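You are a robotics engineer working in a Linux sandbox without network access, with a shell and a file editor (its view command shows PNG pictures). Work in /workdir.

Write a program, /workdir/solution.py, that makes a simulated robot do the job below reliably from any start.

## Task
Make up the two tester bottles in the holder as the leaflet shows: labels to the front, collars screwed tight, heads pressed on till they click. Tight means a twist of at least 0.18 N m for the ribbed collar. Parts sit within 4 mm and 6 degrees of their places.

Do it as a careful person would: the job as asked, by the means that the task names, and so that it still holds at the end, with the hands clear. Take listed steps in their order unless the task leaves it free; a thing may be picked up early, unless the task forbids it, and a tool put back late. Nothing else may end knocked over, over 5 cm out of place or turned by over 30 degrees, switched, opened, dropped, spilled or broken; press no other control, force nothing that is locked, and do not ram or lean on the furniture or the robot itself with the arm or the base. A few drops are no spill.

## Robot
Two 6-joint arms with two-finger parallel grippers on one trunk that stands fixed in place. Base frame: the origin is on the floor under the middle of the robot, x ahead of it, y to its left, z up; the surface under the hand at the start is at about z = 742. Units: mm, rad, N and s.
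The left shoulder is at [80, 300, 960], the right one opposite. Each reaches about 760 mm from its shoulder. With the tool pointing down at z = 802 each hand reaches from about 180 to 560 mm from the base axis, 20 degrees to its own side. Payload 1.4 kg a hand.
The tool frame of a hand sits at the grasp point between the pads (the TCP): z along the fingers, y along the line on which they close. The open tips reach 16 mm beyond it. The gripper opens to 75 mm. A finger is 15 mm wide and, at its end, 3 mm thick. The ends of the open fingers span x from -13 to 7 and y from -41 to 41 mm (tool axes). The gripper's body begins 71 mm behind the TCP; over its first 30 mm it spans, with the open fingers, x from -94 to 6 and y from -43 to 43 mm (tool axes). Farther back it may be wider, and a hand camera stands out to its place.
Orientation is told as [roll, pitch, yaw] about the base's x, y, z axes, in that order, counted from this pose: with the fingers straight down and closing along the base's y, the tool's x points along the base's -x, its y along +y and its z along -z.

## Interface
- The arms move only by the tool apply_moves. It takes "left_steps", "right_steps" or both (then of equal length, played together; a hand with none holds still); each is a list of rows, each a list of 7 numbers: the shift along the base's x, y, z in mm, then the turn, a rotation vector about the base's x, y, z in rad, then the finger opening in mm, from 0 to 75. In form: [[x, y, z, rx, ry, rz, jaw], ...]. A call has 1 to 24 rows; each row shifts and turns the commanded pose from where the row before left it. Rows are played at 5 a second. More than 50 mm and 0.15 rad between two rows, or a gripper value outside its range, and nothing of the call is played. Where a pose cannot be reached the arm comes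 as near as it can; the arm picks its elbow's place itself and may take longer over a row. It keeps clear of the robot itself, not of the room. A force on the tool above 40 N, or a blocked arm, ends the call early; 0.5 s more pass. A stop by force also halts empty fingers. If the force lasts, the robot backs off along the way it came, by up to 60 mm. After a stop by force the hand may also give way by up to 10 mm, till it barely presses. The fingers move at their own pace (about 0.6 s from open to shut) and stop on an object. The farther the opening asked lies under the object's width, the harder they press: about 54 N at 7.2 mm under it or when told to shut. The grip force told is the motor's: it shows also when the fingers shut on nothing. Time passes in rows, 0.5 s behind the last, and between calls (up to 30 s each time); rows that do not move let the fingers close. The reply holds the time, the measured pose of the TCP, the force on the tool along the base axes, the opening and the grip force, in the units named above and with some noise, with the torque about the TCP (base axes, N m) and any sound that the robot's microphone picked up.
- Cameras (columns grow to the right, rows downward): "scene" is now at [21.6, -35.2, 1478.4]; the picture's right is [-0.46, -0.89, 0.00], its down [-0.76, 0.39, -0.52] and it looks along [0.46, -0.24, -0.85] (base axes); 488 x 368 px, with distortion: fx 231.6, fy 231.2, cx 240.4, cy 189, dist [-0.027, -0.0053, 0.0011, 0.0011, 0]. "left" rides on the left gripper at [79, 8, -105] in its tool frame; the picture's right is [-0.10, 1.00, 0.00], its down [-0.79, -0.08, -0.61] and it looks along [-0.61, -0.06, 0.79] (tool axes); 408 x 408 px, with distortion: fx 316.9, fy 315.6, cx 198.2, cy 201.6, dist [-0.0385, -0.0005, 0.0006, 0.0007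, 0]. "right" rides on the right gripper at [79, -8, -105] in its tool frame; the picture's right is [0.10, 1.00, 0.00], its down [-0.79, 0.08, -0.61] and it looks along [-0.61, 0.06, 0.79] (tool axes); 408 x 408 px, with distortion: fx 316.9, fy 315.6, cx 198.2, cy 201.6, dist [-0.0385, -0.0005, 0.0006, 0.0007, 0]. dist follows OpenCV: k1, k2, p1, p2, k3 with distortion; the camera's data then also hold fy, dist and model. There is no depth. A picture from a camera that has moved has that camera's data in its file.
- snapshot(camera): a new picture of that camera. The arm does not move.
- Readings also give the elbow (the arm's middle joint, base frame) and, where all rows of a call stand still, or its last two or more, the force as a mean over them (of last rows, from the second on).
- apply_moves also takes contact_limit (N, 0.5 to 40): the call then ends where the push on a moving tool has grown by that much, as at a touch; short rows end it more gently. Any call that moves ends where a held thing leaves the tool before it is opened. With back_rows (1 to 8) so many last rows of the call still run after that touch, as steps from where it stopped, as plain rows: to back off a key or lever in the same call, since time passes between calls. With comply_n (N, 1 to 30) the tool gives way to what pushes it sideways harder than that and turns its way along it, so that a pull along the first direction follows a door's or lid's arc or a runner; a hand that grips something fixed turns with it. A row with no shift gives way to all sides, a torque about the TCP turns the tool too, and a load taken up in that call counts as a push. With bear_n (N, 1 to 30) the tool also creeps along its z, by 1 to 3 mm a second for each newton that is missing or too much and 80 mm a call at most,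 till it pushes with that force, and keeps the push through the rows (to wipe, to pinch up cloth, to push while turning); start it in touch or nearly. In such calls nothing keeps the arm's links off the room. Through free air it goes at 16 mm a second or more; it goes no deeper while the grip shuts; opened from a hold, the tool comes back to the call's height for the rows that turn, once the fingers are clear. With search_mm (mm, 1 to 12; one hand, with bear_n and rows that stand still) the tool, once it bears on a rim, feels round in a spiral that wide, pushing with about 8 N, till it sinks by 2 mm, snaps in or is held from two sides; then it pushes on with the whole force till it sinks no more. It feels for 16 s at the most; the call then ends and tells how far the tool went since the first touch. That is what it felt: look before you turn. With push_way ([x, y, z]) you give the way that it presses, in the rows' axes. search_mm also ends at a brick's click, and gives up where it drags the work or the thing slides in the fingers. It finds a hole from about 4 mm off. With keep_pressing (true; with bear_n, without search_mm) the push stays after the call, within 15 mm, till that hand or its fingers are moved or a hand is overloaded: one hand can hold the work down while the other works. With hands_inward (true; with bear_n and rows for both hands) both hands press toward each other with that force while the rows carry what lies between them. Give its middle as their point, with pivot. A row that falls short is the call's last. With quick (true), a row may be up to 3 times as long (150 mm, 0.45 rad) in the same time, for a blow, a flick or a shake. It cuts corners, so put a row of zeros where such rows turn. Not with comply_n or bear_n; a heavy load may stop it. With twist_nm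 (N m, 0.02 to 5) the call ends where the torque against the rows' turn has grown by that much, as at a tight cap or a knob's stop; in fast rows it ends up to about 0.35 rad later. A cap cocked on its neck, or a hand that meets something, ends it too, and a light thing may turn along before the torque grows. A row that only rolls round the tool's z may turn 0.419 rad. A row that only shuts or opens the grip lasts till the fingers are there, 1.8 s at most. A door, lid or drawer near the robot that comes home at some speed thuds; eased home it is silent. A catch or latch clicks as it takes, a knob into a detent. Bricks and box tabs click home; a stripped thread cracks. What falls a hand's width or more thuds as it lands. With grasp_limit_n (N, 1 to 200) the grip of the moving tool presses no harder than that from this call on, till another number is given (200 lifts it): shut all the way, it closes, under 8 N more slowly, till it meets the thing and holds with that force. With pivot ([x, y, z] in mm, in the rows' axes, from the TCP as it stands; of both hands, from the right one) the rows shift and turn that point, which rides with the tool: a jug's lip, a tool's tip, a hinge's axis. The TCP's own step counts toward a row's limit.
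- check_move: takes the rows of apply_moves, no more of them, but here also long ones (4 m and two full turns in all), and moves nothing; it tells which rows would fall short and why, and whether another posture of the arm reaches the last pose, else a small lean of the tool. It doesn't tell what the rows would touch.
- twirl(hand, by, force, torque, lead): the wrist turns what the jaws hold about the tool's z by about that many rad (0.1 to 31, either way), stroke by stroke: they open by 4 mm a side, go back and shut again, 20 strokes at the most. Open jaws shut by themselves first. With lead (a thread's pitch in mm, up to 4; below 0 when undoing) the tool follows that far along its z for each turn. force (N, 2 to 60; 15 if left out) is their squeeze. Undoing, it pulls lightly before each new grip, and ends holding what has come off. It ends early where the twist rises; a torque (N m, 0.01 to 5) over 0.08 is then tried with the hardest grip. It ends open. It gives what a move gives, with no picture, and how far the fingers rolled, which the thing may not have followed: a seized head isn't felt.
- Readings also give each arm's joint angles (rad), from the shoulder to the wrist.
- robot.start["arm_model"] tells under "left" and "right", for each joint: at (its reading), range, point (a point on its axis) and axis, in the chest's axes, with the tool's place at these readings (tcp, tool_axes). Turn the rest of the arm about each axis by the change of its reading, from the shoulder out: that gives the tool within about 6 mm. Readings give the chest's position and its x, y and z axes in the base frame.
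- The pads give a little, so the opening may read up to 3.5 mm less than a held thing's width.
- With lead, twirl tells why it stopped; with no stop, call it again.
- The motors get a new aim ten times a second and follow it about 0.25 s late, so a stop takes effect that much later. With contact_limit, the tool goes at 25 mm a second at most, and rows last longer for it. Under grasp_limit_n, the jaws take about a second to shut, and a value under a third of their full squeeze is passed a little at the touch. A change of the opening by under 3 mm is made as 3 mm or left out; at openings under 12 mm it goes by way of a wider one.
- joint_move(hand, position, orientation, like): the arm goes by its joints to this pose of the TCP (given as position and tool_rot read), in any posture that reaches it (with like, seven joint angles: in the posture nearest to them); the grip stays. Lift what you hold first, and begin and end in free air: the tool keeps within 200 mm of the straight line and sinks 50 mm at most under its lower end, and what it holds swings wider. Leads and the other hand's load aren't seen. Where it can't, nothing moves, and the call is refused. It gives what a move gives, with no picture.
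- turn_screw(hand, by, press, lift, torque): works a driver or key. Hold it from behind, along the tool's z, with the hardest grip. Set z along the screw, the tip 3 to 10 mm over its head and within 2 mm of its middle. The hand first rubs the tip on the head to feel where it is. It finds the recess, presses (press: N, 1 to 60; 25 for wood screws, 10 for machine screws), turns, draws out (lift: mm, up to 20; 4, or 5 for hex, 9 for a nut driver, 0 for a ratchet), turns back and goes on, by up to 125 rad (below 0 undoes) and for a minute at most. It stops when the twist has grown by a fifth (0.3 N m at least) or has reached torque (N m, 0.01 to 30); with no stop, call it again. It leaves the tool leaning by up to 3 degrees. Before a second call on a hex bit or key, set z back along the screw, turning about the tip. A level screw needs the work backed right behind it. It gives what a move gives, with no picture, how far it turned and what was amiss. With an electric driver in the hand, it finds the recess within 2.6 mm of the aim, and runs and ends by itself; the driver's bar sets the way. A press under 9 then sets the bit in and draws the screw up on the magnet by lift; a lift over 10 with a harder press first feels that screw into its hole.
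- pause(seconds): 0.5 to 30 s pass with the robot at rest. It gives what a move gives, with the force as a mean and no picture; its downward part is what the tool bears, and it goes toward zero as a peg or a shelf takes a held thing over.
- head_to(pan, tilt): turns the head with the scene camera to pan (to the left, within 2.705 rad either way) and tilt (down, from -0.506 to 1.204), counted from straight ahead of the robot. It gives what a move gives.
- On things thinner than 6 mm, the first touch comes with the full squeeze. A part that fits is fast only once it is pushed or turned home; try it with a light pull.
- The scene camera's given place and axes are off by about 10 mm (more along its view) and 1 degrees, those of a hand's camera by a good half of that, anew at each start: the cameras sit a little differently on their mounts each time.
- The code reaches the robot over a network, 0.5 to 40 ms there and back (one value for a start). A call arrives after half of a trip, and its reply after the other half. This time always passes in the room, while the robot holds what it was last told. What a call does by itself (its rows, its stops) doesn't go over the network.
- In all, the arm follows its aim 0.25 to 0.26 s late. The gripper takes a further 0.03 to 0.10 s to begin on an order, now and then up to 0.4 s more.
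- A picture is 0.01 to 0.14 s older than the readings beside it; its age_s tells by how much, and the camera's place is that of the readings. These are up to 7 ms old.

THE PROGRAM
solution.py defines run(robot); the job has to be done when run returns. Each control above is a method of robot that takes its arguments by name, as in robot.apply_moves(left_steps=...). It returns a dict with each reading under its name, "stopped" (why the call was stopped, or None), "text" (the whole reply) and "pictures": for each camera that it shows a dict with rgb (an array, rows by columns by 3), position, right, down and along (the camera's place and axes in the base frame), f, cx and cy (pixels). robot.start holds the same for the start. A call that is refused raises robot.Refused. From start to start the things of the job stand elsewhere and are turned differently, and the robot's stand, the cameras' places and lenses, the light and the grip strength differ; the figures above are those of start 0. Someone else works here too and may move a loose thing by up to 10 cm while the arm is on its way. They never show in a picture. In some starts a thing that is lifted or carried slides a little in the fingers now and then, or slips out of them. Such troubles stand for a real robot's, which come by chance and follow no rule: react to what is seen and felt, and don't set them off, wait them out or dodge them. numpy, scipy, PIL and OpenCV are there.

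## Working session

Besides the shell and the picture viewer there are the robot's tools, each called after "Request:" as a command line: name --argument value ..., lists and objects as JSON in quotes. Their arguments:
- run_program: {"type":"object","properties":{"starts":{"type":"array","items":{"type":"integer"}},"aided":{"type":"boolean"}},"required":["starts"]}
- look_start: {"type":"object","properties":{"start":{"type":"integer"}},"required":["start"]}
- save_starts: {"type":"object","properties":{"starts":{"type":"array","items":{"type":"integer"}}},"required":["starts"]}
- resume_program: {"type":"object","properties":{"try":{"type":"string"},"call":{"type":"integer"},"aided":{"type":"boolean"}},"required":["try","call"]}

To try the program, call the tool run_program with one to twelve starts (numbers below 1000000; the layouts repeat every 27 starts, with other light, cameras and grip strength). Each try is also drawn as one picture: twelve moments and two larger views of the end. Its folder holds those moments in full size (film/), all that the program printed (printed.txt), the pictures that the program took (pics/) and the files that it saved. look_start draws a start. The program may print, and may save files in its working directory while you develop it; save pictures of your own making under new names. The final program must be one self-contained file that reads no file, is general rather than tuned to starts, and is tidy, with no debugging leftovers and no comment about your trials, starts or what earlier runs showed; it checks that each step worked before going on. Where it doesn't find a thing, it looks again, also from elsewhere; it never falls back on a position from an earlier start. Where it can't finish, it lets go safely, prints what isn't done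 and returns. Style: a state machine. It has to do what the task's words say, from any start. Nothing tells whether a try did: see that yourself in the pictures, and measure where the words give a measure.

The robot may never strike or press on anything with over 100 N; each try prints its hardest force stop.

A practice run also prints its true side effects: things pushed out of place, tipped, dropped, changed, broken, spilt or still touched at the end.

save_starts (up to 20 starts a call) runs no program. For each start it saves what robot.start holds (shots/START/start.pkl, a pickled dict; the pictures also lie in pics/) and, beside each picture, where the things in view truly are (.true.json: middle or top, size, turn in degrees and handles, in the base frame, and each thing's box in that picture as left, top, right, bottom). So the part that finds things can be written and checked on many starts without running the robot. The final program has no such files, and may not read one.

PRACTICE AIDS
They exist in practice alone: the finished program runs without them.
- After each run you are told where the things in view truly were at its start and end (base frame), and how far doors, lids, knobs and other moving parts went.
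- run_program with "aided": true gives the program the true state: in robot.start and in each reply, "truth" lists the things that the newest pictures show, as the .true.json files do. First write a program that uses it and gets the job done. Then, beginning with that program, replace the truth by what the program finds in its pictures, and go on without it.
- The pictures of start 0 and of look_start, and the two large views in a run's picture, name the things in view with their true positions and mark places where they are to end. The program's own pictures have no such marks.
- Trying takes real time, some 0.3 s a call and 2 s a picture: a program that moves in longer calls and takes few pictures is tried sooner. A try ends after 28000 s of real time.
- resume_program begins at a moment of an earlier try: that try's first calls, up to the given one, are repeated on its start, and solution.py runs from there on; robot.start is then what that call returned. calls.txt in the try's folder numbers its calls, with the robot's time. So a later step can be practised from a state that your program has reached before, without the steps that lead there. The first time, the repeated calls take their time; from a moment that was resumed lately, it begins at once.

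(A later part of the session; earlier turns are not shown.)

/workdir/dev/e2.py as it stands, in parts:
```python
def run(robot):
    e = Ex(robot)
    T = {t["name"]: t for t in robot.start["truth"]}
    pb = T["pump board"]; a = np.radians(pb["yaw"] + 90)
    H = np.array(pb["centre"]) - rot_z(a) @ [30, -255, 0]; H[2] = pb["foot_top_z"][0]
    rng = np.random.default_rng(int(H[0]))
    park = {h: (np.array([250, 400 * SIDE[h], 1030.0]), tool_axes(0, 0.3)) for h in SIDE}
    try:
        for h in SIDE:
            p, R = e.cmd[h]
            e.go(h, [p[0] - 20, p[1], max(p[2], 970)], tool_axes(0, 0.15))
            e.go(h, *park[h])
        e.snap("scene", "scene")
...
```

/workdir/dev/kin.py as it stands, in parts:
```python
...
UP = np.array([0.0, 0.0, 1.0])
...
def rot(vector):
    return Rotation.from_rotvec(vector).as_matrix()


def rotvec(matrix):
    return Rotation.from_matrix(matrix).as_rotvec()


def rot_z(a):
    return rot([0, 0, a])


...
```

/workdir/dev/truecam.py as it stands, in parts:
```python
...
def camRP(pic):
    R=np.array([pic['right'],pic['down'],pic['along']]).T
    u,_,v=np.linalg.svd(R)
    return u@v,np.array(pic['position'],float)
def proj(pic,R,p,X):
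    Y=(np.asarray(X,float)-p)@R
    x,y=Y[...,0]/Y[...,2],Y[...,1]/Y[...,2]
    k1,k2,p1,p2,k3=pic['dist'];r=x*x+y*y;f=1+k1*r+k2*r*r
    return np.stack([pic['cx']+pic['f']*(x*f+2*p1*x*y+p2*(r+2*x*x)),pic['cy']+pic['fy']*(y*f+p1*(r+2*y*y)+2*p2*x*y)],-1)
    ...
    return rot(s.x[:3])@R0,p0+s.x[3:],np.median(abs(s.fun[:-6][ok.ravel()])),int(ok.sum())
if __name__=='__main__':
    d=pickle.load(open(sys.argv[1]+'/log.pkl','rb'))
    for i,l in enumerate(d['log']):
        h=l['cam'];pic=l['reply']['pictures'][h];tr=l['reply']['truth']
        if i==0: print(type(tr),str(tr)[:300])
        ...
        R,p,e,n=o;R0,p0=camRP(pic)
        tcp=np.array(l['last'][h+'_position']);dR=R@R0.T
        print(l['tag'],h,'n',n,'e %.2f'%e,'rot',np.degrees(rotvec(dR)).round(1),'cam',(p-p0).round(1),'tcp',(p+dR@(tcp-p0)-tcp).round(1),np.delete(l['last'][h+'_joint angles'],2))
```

View /tmp/m.png

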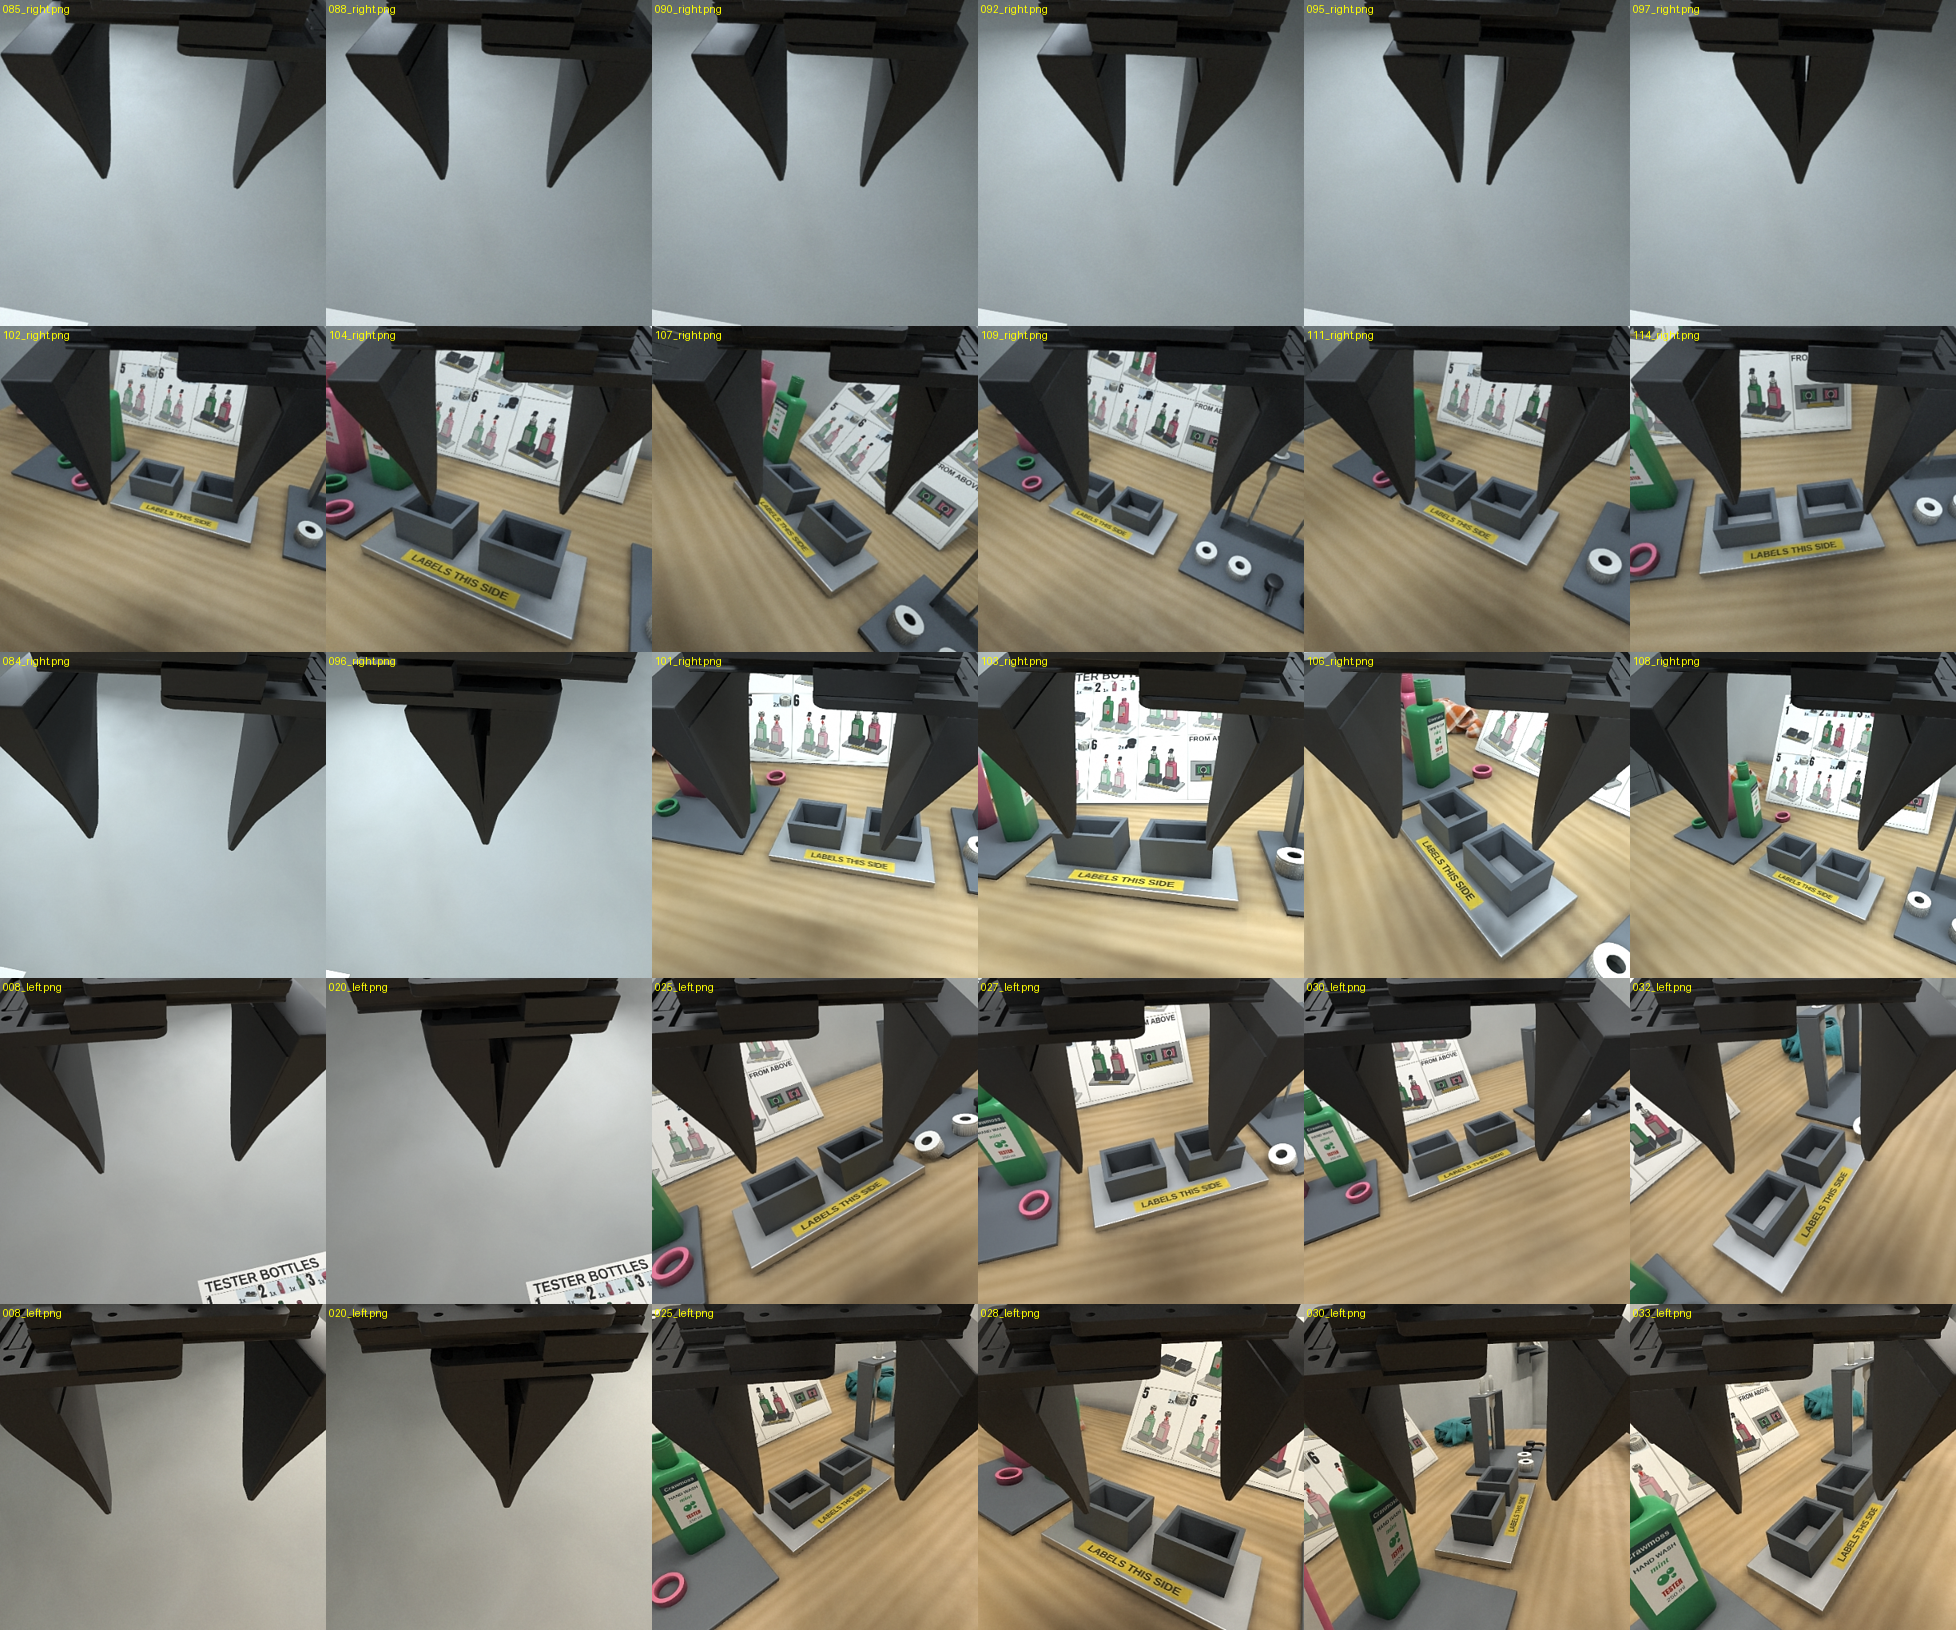

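```bash
cd /workdir/dev && cat > fit0.py <<'E'
# offline tool: free camera pose per picture against the true objects, with shape parameters
from kin import *
from truecam import camRP, proj
import pickle
from scipy.ndimage import map_coordinates
G=dict(plate=12,pw=74,pd=56,wall=7,pitch=50,px=0,yx=-38,yw=120,yd=16,
       rack_x=48,rack_y=70,rack_d=32,rack_t=6,rack_top=8,top_w=146,top_d=32,
       bw=56,bd=38,bh=132,br=6,neck_r=11.5,neck_i=8.5,lab_w=42,lab0=45,lab1=120,
       ring_r=17.5,ring_i=13,col_r=15,col_i=6.5,fl_r=11.5,fl_t=2,st_r=5.5,st_h=28,tip_r=4,body_r=6,tube_r=2.2,head_r=12,head_c=10,head_s=7)
def box(c,s): return ('box',np.array(c,float),np.array(s,float)/2)
def tube(r,z0,z1,ri=0): return ('tube',r,ri,z0,z1)
def model(name,g):
    if name=='bottle holder':
        o=[box([0,0,g['plate']/2],[100,220,g['plate']]),box([g['yx'],0,g['plate']],[g['yd'],g['yw'],0])]
        for s in(-1,1): o.append(('frame',np.array([g['px'],s*g['pitch'],(52+g['plate'])/2]),np.array([g['pd'],g['pw'],52-g['plate']])/2,g['wall']))
        return o
    if name=='bottle board': return [box([0,0,4],[160,190,8])]
    if name=='pump board': return [box([0,0,4],[160,210,8]),box([g['rack_x'],0,168-g['rack_top']/2],[g['top_d'],g['top_w'],g['rack_top']])]+[box([g['rack_x'],s*g['rack_y'],(8+168-g['rack_top'])/2],[g['rack_d'],g['rack_t'],160-g['rack_top']]) for s in(-1,1)]
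    if name.endswith('bottle'): return [('rbox',np.array([0,0,g['bh']/2]),np.array([g['bd'],g['bw'],g['bh']])/2,g['br']),tube(g['neck_r'],g['bh'],160,g['neck_i']),box([-g['bd']/2-.2,0,(g['lab0']+g['lab1'])/2],[0,g['lab_w'],g['lab1']-g['lab0']])]
    if name.endswith('ring'): return [tube(g['ring_r'],0,12,g['ring_i'])]
    if name.endswith('collar'): return [tube(g['col_r'],0,20,g['col_i'])]
    if name=='pump': return [tube(g['tube_r'],0,110),tube(g['body_r'],120,140),tube(g['fl_r'],148,148+g['fl_t']),tube(g['st_r'],148+g['fl_t'],148+g['st_h']),tube(g['tip_r'],148+g['st_h'],186)]
    if name=='pump head': return [tube(g['head_r'],22-g['head_c'],22),tube(g['head_s'],0,22-g['head_c'])]
    return None
def boxedges(c,h,n):
    P=[];D=[]
    for a in range(3):
        if h[a]==0: continue
        b,d=(a+1)%3,(a+2)%3
        for s in ((-1,1) if h[b] else (0,)):
            for t in ((-1,1) if h[d] else (0,)):
                k=n[a];p=np.zeros((k,3));p[:,a]=((np.arange(k)+.5)/k*2-1)*h[a];p[:,b]=s*h[b];p[:,d]=t*h[d]
                P.append(p+c);D.append(np.tile(np.eye(3)[a],(k,1)))
    return np.vstack(P),np.vstack(D)
def edges(sol,sol0,eye):
    P=[];D=[]
    for s,s0 in zip(sol,sol0):
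        if s[0] in('box','frame','rbox'):
            n=np.maximum(1,(s0[2]*2/5).astype(int))
            if s[0]=='rbox':
                p,d=boxedges(s[1],s[2]-s[3],n);v=p-eye;m=np.cross(d,v);m/=np.linalg.norm(m,axis=1)[:,None]
                m*=np.sign(np.sum(m*np.sign(p-s[1]),1))[:,None]
                ok=(m*np.sign(p-s[1])).min(1)>-1e-6
                P.append(np.where(ok[:,None],p+m*s[3],s[1]));D.append(d);continue
            p,d=boxedges(s[1],s[2],n);P.append(p);D.append(d)
            if s[0]=='frame':
                p,d=boxedges(s[1],s[2]-[s[3],s[3],0],n);P.append(p);D.append(d)
        else:
            _,r,ri,z0,z1=s
            for rr,r0 in((r,s0[1]),(ri,s0[2])):
                if r0<3: continue
                a=np.linspace(0,2*np.pi,int(r0*2.5),endpoint=False)
                for z in(z0,z1):
                    P.append(np.c_[rr*np.cos(a),rr*np.sin(a),a*0+z]);D.append(np.c_[-np.sin(a),np.cos(a),a*0])
            k=max(1,int((s0[4]-s0[3])/3));z=z0+(np.arange(k)+.5)/k*(z1-z0)
            d=np.hypot(*eye[:2]);b=np.arccos(min(1,r/d))
            for a in np.arctan2(eye[1],eye[0])+np.array([-b,b]):
                P.append(np.c_[z*0+r*np.cos(a),z*0+r*np.sin(a),z]);D.append(np.tile(UP,(k,1)))
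    return np.vstack(P),np.vstack(D)
def slab(o,d,lo,hi):
    d=np.where(abs(d)<1e-9,1e-9,d);a,b=(lo-o)/d,(hi-o)/d
    return np.minimum(a,b).max(1),np.maximum(a,b).min(1)
def cyl(o,d,r):
    a=(d[:,:2]**2).sum(1)+1e-12;b=d[:,:2]@o[:2];c=o[:2]@o[:2]-r*r;q=b*b-a*c;s=np.sqrt(np.maximum(q,0))
    return np.where(q>0,(-b-s)/a,9),np.where(q>0,(-b+s)/a,-9)
def hidden(sol,eye,P,e=0.25):
    d=P-eye;H=np.zeros(len(P),bool)
    for s in sol:
        inner=None
        if s[0]=='tube':
            a,b=slab(eye[2:],d[:,2:],s[3]+e,s[4]-e);a2,b2=cyl(eye,d,s[1]-e);a,b=np.maximum(a,a2),np.minimum(b,b2)
            if s[2]: inner=cyl(eye,d,s[2]+e)
        else:
            if s[2].min()==0: continue
            h=s[2]-e-(s[3]*0.3 if s[0]=='rbox' else 0)
            a,b=slab(eye,d,s[1]-h,s[1]+h)
            if s[0]=='frame': inner=slab(eye[:2],d[:,:2],(s[1]-s[2])[:2]+s[3]-e,(s[1]+s[2])[:2]-s[3]+e)
        a=np.maximum(a,0);b=np.minimum(b,1);hit=a<b
        if inner is not None: hit&=~((inner[0]<=a)&(inner[1]>=b))
        H|=hit
    return H
def objects(d):
    T={}
    for tr in [d['start']['truth']]+[l['reply']['truth'] for l in d['log']]:
        for t in tr:
            if model(t['name'],G) and not t['tilt']: T[(t['name'],round(t['centre'][0]/5),round(t['centre'][1]/5))]=t
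    return [[t['name'],rot_z(np.radians(t['yaw']+90)),np.array([*t['centre'][:2],t['foot_top_z'][0]])] for t in T.values()]
def samples(obs,g,eye,g0=None,vis=True):
    P=[];D=[];I=[]
    for i,(n,R,p) in enumerate(obs):
        a,b=edges(model(n,g),model(n,g0 or g),R.T@(eye-p));P.append(a@R.T+p);D.append(b@R.T);I+=[i]*len(a)
    P=np.vstack(P);D=np.vstack(D);ok=np.ones(len(P),bool)
    if vis:
        for n,R,p in obs: ok&=~hidden(model(n,g),R.T@(eye-p),(P-p)@R)
    return P,D,np.array(I),ok
def prep(pic):
    im=np.sqrt(pic['rgb'].astype(np.float32)+5)*16
    return cv2.GaussianBlur(im,(0,0),0.6)
def search(im,u,n,rng):
    s=np.arange(-rng-1,rng+1.01,.5);t=np.c_[-n[:,1],n[:,0]]
    v=0
    for k in(-1.2,0,1.2):
        q=(u[:,None]+n[:,None]*s[None,:,None]+k*t[:,None]).astype(np.float32)
        v=v+cv2.remap(im,q[...,0],q[...,1],cv2.INTER_CUBIC,borderMode=cv2.BORDER_REPLICATE)/3
    gr=np.linalg.norm(v[:,2:]-v[:,:-2],axis=2);s=s[1:-1]
    pk=(gr[:,1:-1]>=gr[:,2:])&(gr[:,1:-1]>gr[:,:-2])
    sc=np.where(pk,np.sqrt(gr[:,1:-1])*np.exp(-.5*(s[1:-1]/(rng*.6))**2),0)
    j=sc.argmax(1)+1;i=np.arange(len(u));a,b,c=gr[i,j-1],gr[i,j],gr[i,j+1]
    off=s[j]+.25*np.clip((a-c)/(a-2*b+c-1e-9),-1,1)
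    return off,np.where(sc.max(1)>0,np.clip((b-3)/8,0,1),0)
def setup(pic,mask,R,p,P,D,ok):
    u=proj(pic,R,p,P);t=proj(pic,R,p,P+D*.1)-u;n=np.c_[-t[:,1],t[:,0]];n/=np.linalg.norm(n,axis=1)[:,None]+1e-12
    Y=(P-p)@R;H,W=mask.shape
    ok=ok&(Y[:,2]>20)&(np.hypot(Y[:,0],Y[:,1])<1.5*Y[:,2])&(u[:,0]>3)&(u[:,0]<W-4)&(u[:,1]>3)&(u[:,1]<H-4)
    ok[ok]&=~mask[u[ok,1].astype(int),u[ok,0].astype(int)]
    return u,n,ok
def camjac(pic,R,p,P,u,n):
    return np.array([((proj(pic,rot(e[:3]*1e-3)@R,p+e[3:]*1e-3,P)-u)*n).sum(1)*1e3 for e in np.eye(6)]).T
def track(pic,mask,obs,g,R,p,ranges):
    im=prep(pic)
    for rng in ranges:
        P,D,I,ok=samples(obs,g,p);u,n,ok=setup(pic,mask,R,p,P,D,ok);P,u,n=P[ok],u[ok],n[ok]
        off,w0=search(im,u,n,rng);J=camjac(pic,R,p,P,u,n);x=np.zeros(6)
        for k in range(8):
            r=off-J@x;w=w0/(1+(r/max(.4,rng*.5*.7**k))**2)
            x=np.linalg.solve(J.T@(J*w[:,None])+np.diag([1e3]*3+[.02]*3),J.T@(w*off))
        R=rot(x[:3])@R;p=p+x[3:]
    return R,p,np.mean((abs(r)<.7)*(w0>.2)),len(r)
def coarse(pic,mask,obs,g,R,p,S=45):
    im=prep(pic);gx=cv2.Sobel(im,cv2.CV_32F,1,0)/8;gy=cv2.Sobel(im,cv2.CV_32F,0,1)/8
    M=[]
    for a in np.arange(8)*np.pi/8:
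        m=np.linalg.norm(gx*np.cos(a)+gy*np.sin(a),axis=2);o=np.linalg.norm(-gx*np.sin(a)+gy*np.cos(a),axis=2)
        m=((m-o)/(m+o+8)).astype(np.float32);m[mask]=0
        M.append(np.pad(cv2.GaussianBlur(m,(0,0),2),S))
    P,D,I,ok0=samples(obs,g,p);best=(-1e9,)
    for roll in np.radians(np.arange(-6,6.1,1.5)):
        R1=R@rot_z(roll);u,n,ok=setup(pic,mask&False,R1,p,P,D,ok0);acc=0
        for (x,y),b in zip(np.round(u[ok]).astype(int),np.round(np.arctan2(n[ok,1],n[ok,0])/(np.pi/8)).astype(int)%8):
            acc=acc+M[b][y:y+2*S+1,x:x+2*S+1]
        y,x=np.unravel_index(acc.argmax(),acc.shape)
        if acc.max()>best[0]: best=(acc.max(),R1@rot(np.array([y-S,-(x-S),0])/pic['f']/1.08))
    return best[1]
def draw(pic,mask,obs,g,R,p,k=3):
    im=cv2.resize(pic['rgb'][...,::-1],None,fx=k,fy=k,interpolation=cv2.INTER_CUBIC)
    P,D,I,ok=samples(obs,g,p);u,n,ok=setup(pic,mask,R,p,P,D,ok)
    for q in u[ok]: cv2.circle(im,tuple(np.round(((q+.5)*k-.5)*16).astype(int)),14,(0,0,255),-1,cv2.LINE_AA,4)
    return im[::-1,::-1] if im.shape[0]==im.shape[1] else im
def masks(d):
    M={'scene':np.zeros((368,488),bool)}
    for l in d['log']:
        if l['tag']=='jaw' and l['cam'] not in M:
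            gr=l['reply']['pictures'][l['cam']]['rgb'].mean(2)
            m=(gr<.6*np.median(gr)).astype(np.uint8);m[:140]=0;m[330:]=1
            M[l['cam']]=cv2.dilate(m,np.ones((7,7)))>0
    return M
if __name__=='__main__':
    import sys
    for run in sys.argv[1:]:
        d=pickle.load(open(run+'/log.pkl','rb'));obs=objects(d);M=masks(d);out=[]
        if not any(o[0]=='bottle holder' for o in obs):
            n,R,p=[o for o in obs if o[0]=='pump board'][0];obs.append(['bottle holder',R,p-R@[30,-255,0]])
        for i,l in enumerate(d['log']):
            if l['tag']=='jaw': continue
            h=l['cam'];pic=l['reply']['pictures'][h];R0,p0=camRP(pic)
            R=coarse(pic,M[h],obs,G,R0,p0)
            R,p,q,n=track(pic,M[h],obs,G,R,p0,(10,8,8,6,5,4,3,2.5))
            out.append((i,R,p,q))
            tcp=np.array(l['last'].get(h+'_position',p0));dR=R@R0.T
            if i%4==0: print(i,h,n,'q %.2f'%q,'rot',np.degrees(rotvec(dR)).round(1),'cam',(p-p0).round(1),'tcp',(p+dR@(tcp-p0)-tcp).round(1))
        pickle.dump((obs,out),open(run+'/cams.pkl','wb'))
        ims=[draw(d['log'][i]['reply']['pictures'][d['log'][i]['cam']],M[d['log'][i]['cam']],obs,G,R,p,2) for i,R,p,q in [out[k] for k in (1,3,27,28)]]
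        cv2.imwrite('/tmp/m.png',np.vstack([np.hstack(ims[:2]),np.hstack(ims[2:])]))
E
time python3 fit0.py ../runs/005_start9
```

```text
0 scene 2555 q 0.72 rot [0.4 1.3 0.8] cam [ 7.6 -6.7 -8.2] tcp [ 7.6 -6.7 -8.2]
8 left 1274 q 0.52 rot [0.5 2.5 2.6] cam [13.6 -0.2 -4.8] tcp [14.4  4.8 -9.8]
12 left 812 q 0.48 rot [0.5 1.1 2.9] cam [  2.7   1.3 -10.2] tcp [  4.    6.6 -12.4]
16 left 1425 q 0.53 rot [-0.5  2.9  3. ] cam [  3.9 -10.1  -9.2] tcp [  5.5  -8.6 -10.3]
20 left 589 q 0.50 rot [0.2 1.4 2.9] cam [ 5.4 -2.2 -8.6] tcp [  7.6   2.9 -11.2]
24 left 812 q 0.57 rot [1.5 2.3 2.7] cam [16.3  3.  -4. ] tcp [14.1  9.5 -8.4]
28 left 761 q 0.50 rot [0.8 1.6 2.5] cam [15.1  4.7 -9.2] tcp [ 15.7  10.2 -12.9]
40 right 1365 q 0.66 rot [ 0.2 -2.8  2.5] cam [-3.5 -1.  -3.9] tcp [-2.6  3.5  1.1]
44 right 1154 q 0.55 rot [-0.5 -2.8  1.9] cam [-2.2  0.7 -2.3] tcp [-2.1  3.8  2.3]
48 right 1337 q 0.58 rot [ 0.5 -2.8  2.6] cam [-2.4 -2.2 -4.2] tcp [-0.8  2.1  0.1]
52 right 916 q 0.47 rot [-0.1 -2.4  2.5] cam [-8.  -1.4 -5.9] tcp [-5.   3.1 -1.4]
56 right 909 q 0.59 rot [ 0.3 -2.4  2.4] cam [-0.7 -3.3 -5.5] tcp [ 0.9  0.9 -1.5]
60 right 1121 q 0.56 rot [ 0.4 -2.5  2.6] cam [-0.4 -0.4 -3.6] tcp [0.5 3.6 0. ]
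real	0m15.368s
user	0m14.619s
sys	0m0.865s
```

View /tmp/m.png

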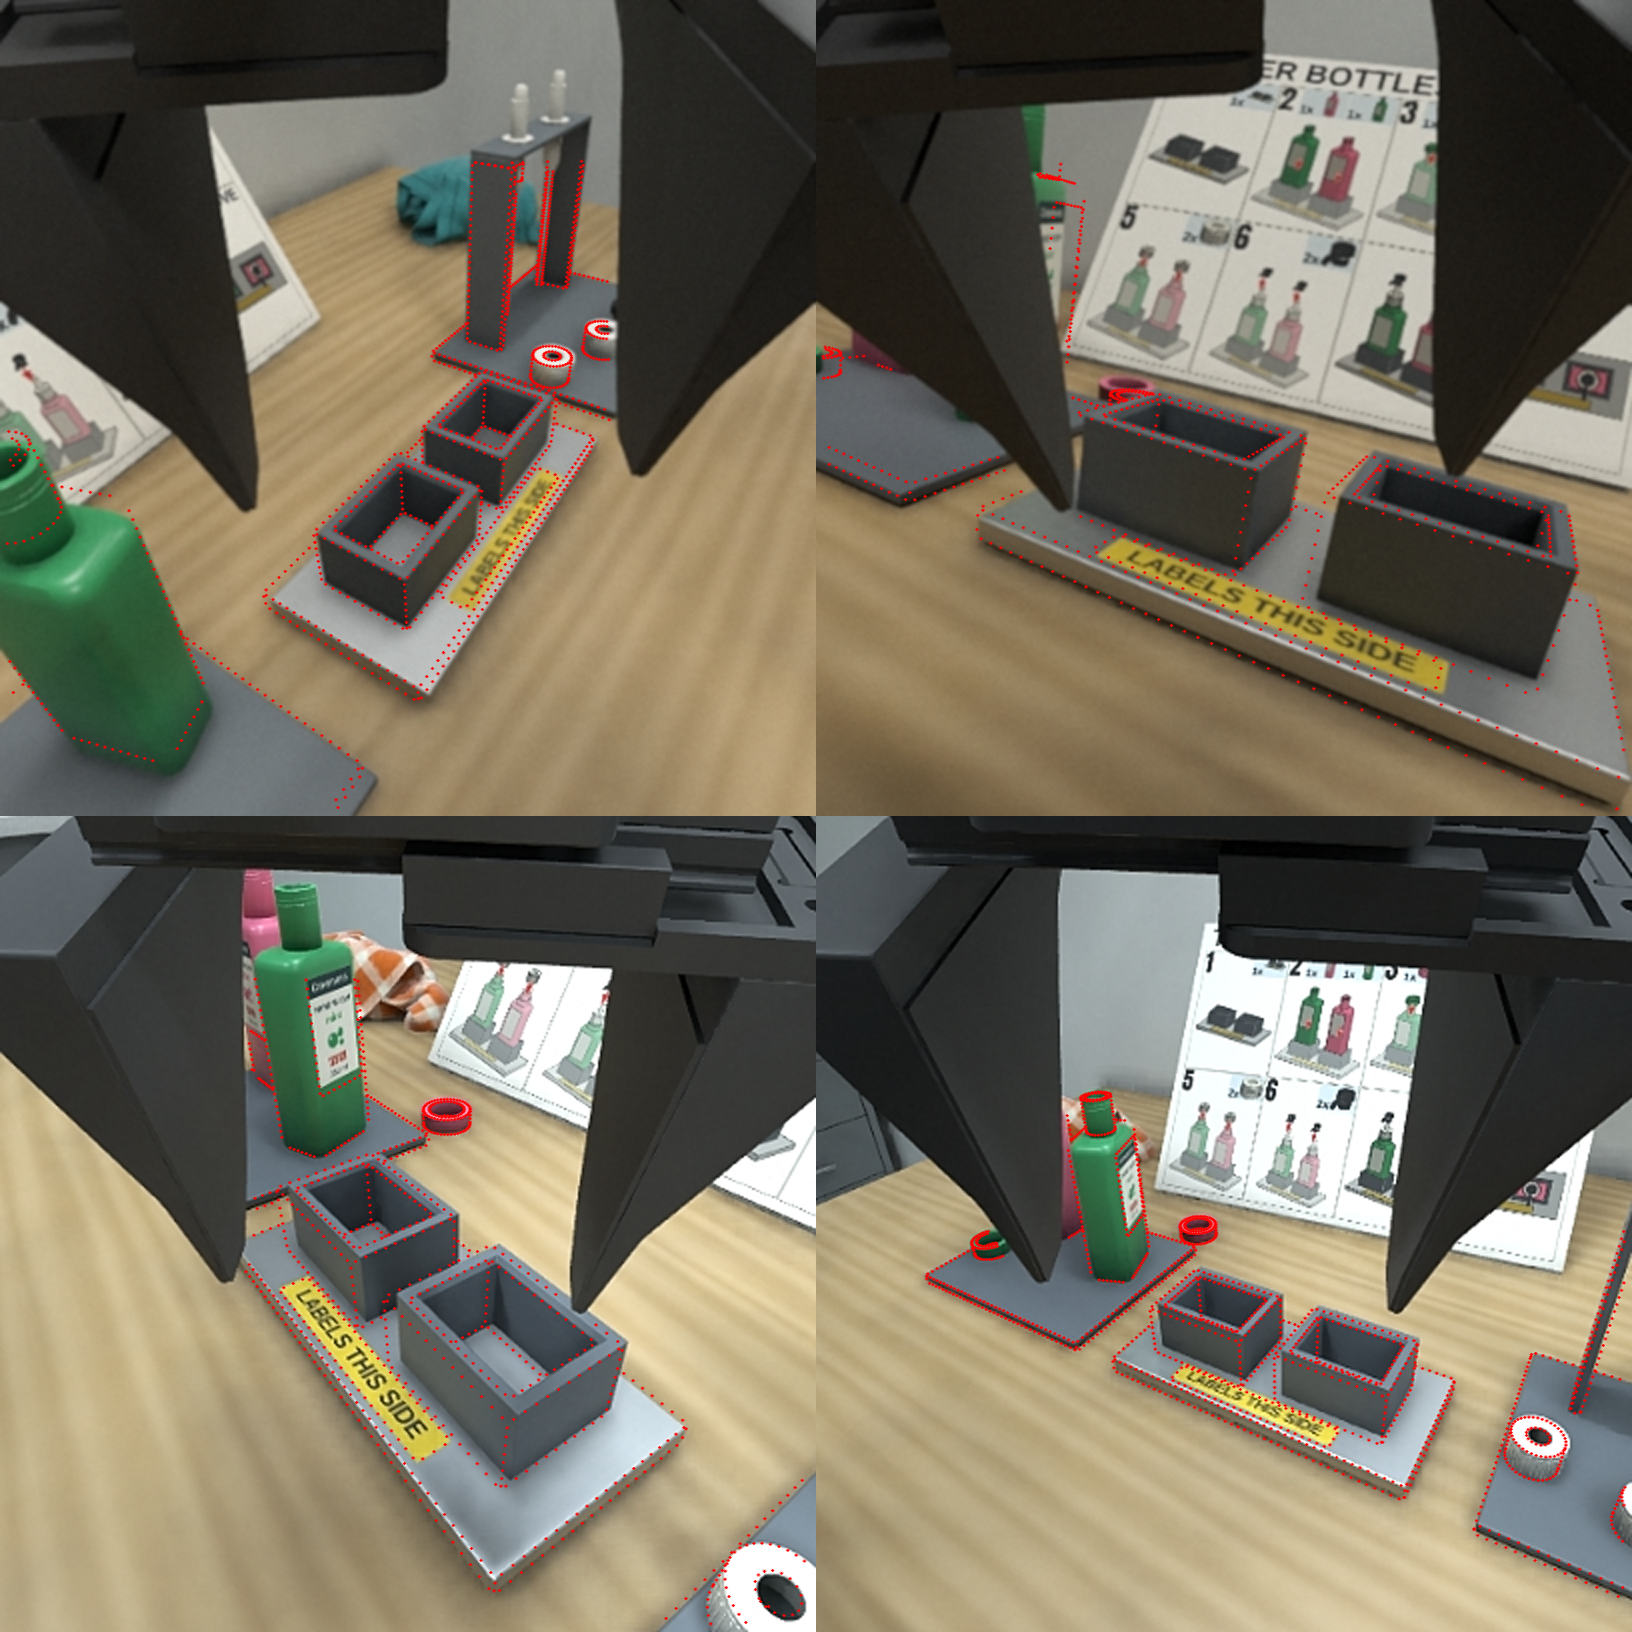

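```bash
cd /workdir/dev && cat > ba0.py <<'E'
from fit0 import *
import sys,json,os
g=dict(G);g.update(pitch=45,pw=71,pd=53,yx=-39,yd=18)
if os.path.exists('g.json'): g.update(json.load(open('g.json')))
def bundle(runs,g,keys,sched):
    DS=[]
    for run in runs:
        d=pickle.load(open(run+'/log.pkl','rb'));obs,out=pickle.load(open(run+'/cams.pkl','rb'))
        DS.append((run,d,masks(d),obs,[list(o) for o in out]))
    K=len(keys);base=np.cumsum([K]+[4*len(x[3]) for x in DS]);N=base[-1];tot=np.zeros(N)
    for rng in sched:
        A=np.diag([.5]*K+[10,10,30,3e4]*((N-K)//4));b=-A@tot;b[:K]=0
        for (run,d,M,obs,out),o0 in zip(DS,base):
            for o in out:
                l=d['log'][o[0]];h=l['cam'];pic=l['reply']['pictures'][h]
                R,p,q,n=track(pic,M[h],obs,g,o[1],o[2],(rng+1,rng));o[1:]=R,p,q
                if h=='scene' or q<.35: continue
                P,D,I,ok=samples(obs,g,p);u,n,ok=setup(pic,M[h],R,p,P,D,ok)
                off,w=search(prep(pic),u[ok],n[ok],rng);w=w/(1+(off/(rng*.25))**2)
                w*=np.minimum(1,np.linalg.norm(proj(pic,R,p,P+D*3)-u,axis=1)/4)[ok]**2
                Jc=camjac(pic,R,p,P[ok],u[ok],n[ok]);gw=-Jc[:,3:];J=np.zeros((ok.sum(),N))
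                for i,(nm,Ro,po) in enumerate(obs):
                    m=I[ok]==i
                    if not m.any(): continue
                    J[m,o0+4*i:o0+4*i+3]=gw[m];J[m,o0+4*i+3]=(gw[m]*np.cross(UP,P[ok][m]-po)).sum(1)
                    s0=model(nm,g)
                    for k,key in enumerate(keys):
                        s1=model(nm,{**g,key:g[key]+.001})
                        if repr(s1)==repr(s0): continue
                        P1=edges(s1,s0,Ro.T@(p-po))[0]@Ro.T+po
                        J[m,k]=np.clip(((P1-P[I==i])[ok[I==i]]*gw[m]).sum(1)*1000,-9,9)
                Hc=np.linalg.inv(Jc.T@(Jc*w[:,None])+np.diag([1e3]*3+[.02]*3));X=J.T@(Jc*w[:,None])
                A+=J.T@(J*w[:,None])-X@Hc@X.T;b+=J.T@(w*off)-X@Hc@(Jc.T@(w*off))
        x=np.linalg.solve(A,b)*1.3;tot+=x
        for k,key in enumerate(keys): g[key]+=x[k]
        for (run,d,M,obs,out),o0 in zip(DS,base):
            for i,o in enumerate(obs): o[2]=o[2]+x[o0+4*i:o0+4*i+3];o[1]=rot_z(x[o0+4*i+3])@o[1]
        print(rng,[np.mean([o[3] for o in x[4]]).round(2) for x in DS],flush=True)
    print({k:round(float(g[k]),1) for k in keys})
    for run,d,M,obs,out in DS: pickle.dump((obs,out),open(run+'/cams.pkl','wb'))
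    json.dump(g,open('g.json','w'))
if __name__=='__main__':
    keys=[k for k in g if k.split('_')[0] not in('fl','st','tip','body','head')]
    bundle(sys.argv[1:],g,keys,(6,6,5,5,4,4,3,3,3,2.5,2.5,2.5))
E
export OMP_NUM_THREADS=1; time python3 ba0.py ../runs/005_start9; sed -i 's/^def box(c,s)/import os,json\nif os.path.exists("g.json"): G.update(json.load(open("g.json")))\ndef box(c,s)/' fit0.py; (python3 fit0.py ../runs/005_start{9,3} >/dev/null & python3 fit0.py ../runs/005_start{18,6} > /dev/null; wait); time python3 ba0.py ../runs/005_start{9,3,18,6}
```

```text
6 [np.float64(0.41)]
6 [np.float64(0.5)]
5 [np.float64(0.54)]
5 [np.float64(0.58)]
4 [np.float64(0.62)]
4 [np.float64(0.67)]
3 [np.float64(0.71)]
3 [np.float64(0.74)]
3 [np.float64(0.75)]
2.5 [np.float64(0.76)]
2.5 [np.float64(0.77)]
2.5 [np.float64(0.77)]
{'plate': 12.0, 'pw': 72.2, 'pd': 48.7, 'wall': 5.7, 'pitch': 50.2, 'px': 2.9, 'yx': -39.1, 'yw': 120.5, 'yd': 21.8, 'rack_x': 47.9, 'rack_y': 72.1, 'rack_d': 34.8, 'rack_t': 5.7, 'rack_top': 3.1, 'top_w': 150.1, 'top_d': 34.5, 'bw': 51.9, 'bd': 36.2, 'bh': 129.5, 'br': 4.4, 'neck_r': 11.5, 'neck_i': 7.0, 'lab_w': 37.1, 'lab0': 49.9, 'lab1': 116.5, 'ring_r': 18.2, 'ring_i': 12.9, 'col_r': 16.1, 'col_i': 6.4, 'tube_r': 2.5}
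6 [np.float64(0.69), np.float64(0.67), np.float64(0.71), np.float64(0.69)]
6 [np.float64(0.73), np.float64(0.76), np.float64(0.76), np.float64(0.73)]
5 [np.float64(0.74), np.float64(0.78), np.float64(0.78), np.float64(0.75)]
5 [np.float64(0.74), np.float64(0.78), np.float64(0.78), np.float64(0.75)]
4 [np.float64(0.75), np.float64(0.79), np.float64(0.79), np.float64(0.76)]
4 [np.float64(0.76), np.float64(0.79), np.float64(0.79), np.float64(0.76)]
3 [np.float64(0.77), np.float64(0.8), np.float64(0.8), np.float64(0.77)]
3 [np.float64(0.77), np.float64(0.81), np.float64(0.81), np.float64(0.78)]
3 [np.float64(0.78), np.float64(0.81), np.float64(0.81), np.float64(0.78)]
2.5 [np.float64(0.79), np.float64(0.81), np.float64(0.81), np.float64(0.78)]
2.5 [np.float64(0.79), np.float64(0.81), np.float64(0.82), np.float64(0.78)]
2.5 [np.float64(0.79), np.float64(0.81), np.float64(0.82), np.float64(0.78)]
{'plate': 12.1, 'pw': 72.2, 'pd': 48.8, 'wall': 5.6, 'pitch': 50.2, 'px': 3.1, 'yx': -39.1, 'yw': 120.5, 'yd': 21.8, 'rack_x': 47.9, 'rack_y': 72.1, 'rack_d': 35.1, 'rack_t': 5.4, 'rack_top': -0.1, 'top_w': 149.8, 'top_d': 35.9, 'bw': 53.5, 'bd': 36.7, 'bh': 129.4, 'br': 5.4, 'neck_r': 11.5, 'neck_i': 8.6, 'lab_w': 38.2, 'lab0': 50.5, 'lab1': 116.6, 'ring_r': 18.4, 'ring_i': 13.4, 'col_r': 16.1, 'col_i': 6.2, 'tube_r': 2.4}
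real	1m7.652s
user	1m6.919s
sys	0m0.415s

real	4m27.342s
user	4m26.254s
sys	0m1.016s
```

```bash
cd /workdir/dev && cat > show0.py <<'E'
from fit0 import *
import sys
run=sys.argv[1]
d=pickle.load(open(run+'/log.pkl','rb'));obs,out=pickle.load(open(run+'/cams.pkl','rb'));M=masks(d)
ims=[draw(d['log'][i]['reply']['pictures'][d['log'][i]['cam']],M[d['log'][i]['cam']],obs,G,R,p,3)[200:] for i,R,p,q in [out[int(k)] for k in sys.argv[2:]]]
cv2.imwrite('/tmp/m.png',np.vstack(ims))
E
python3 show0.py ../runs/005_start9 1 27
```

```text
(no output)
```

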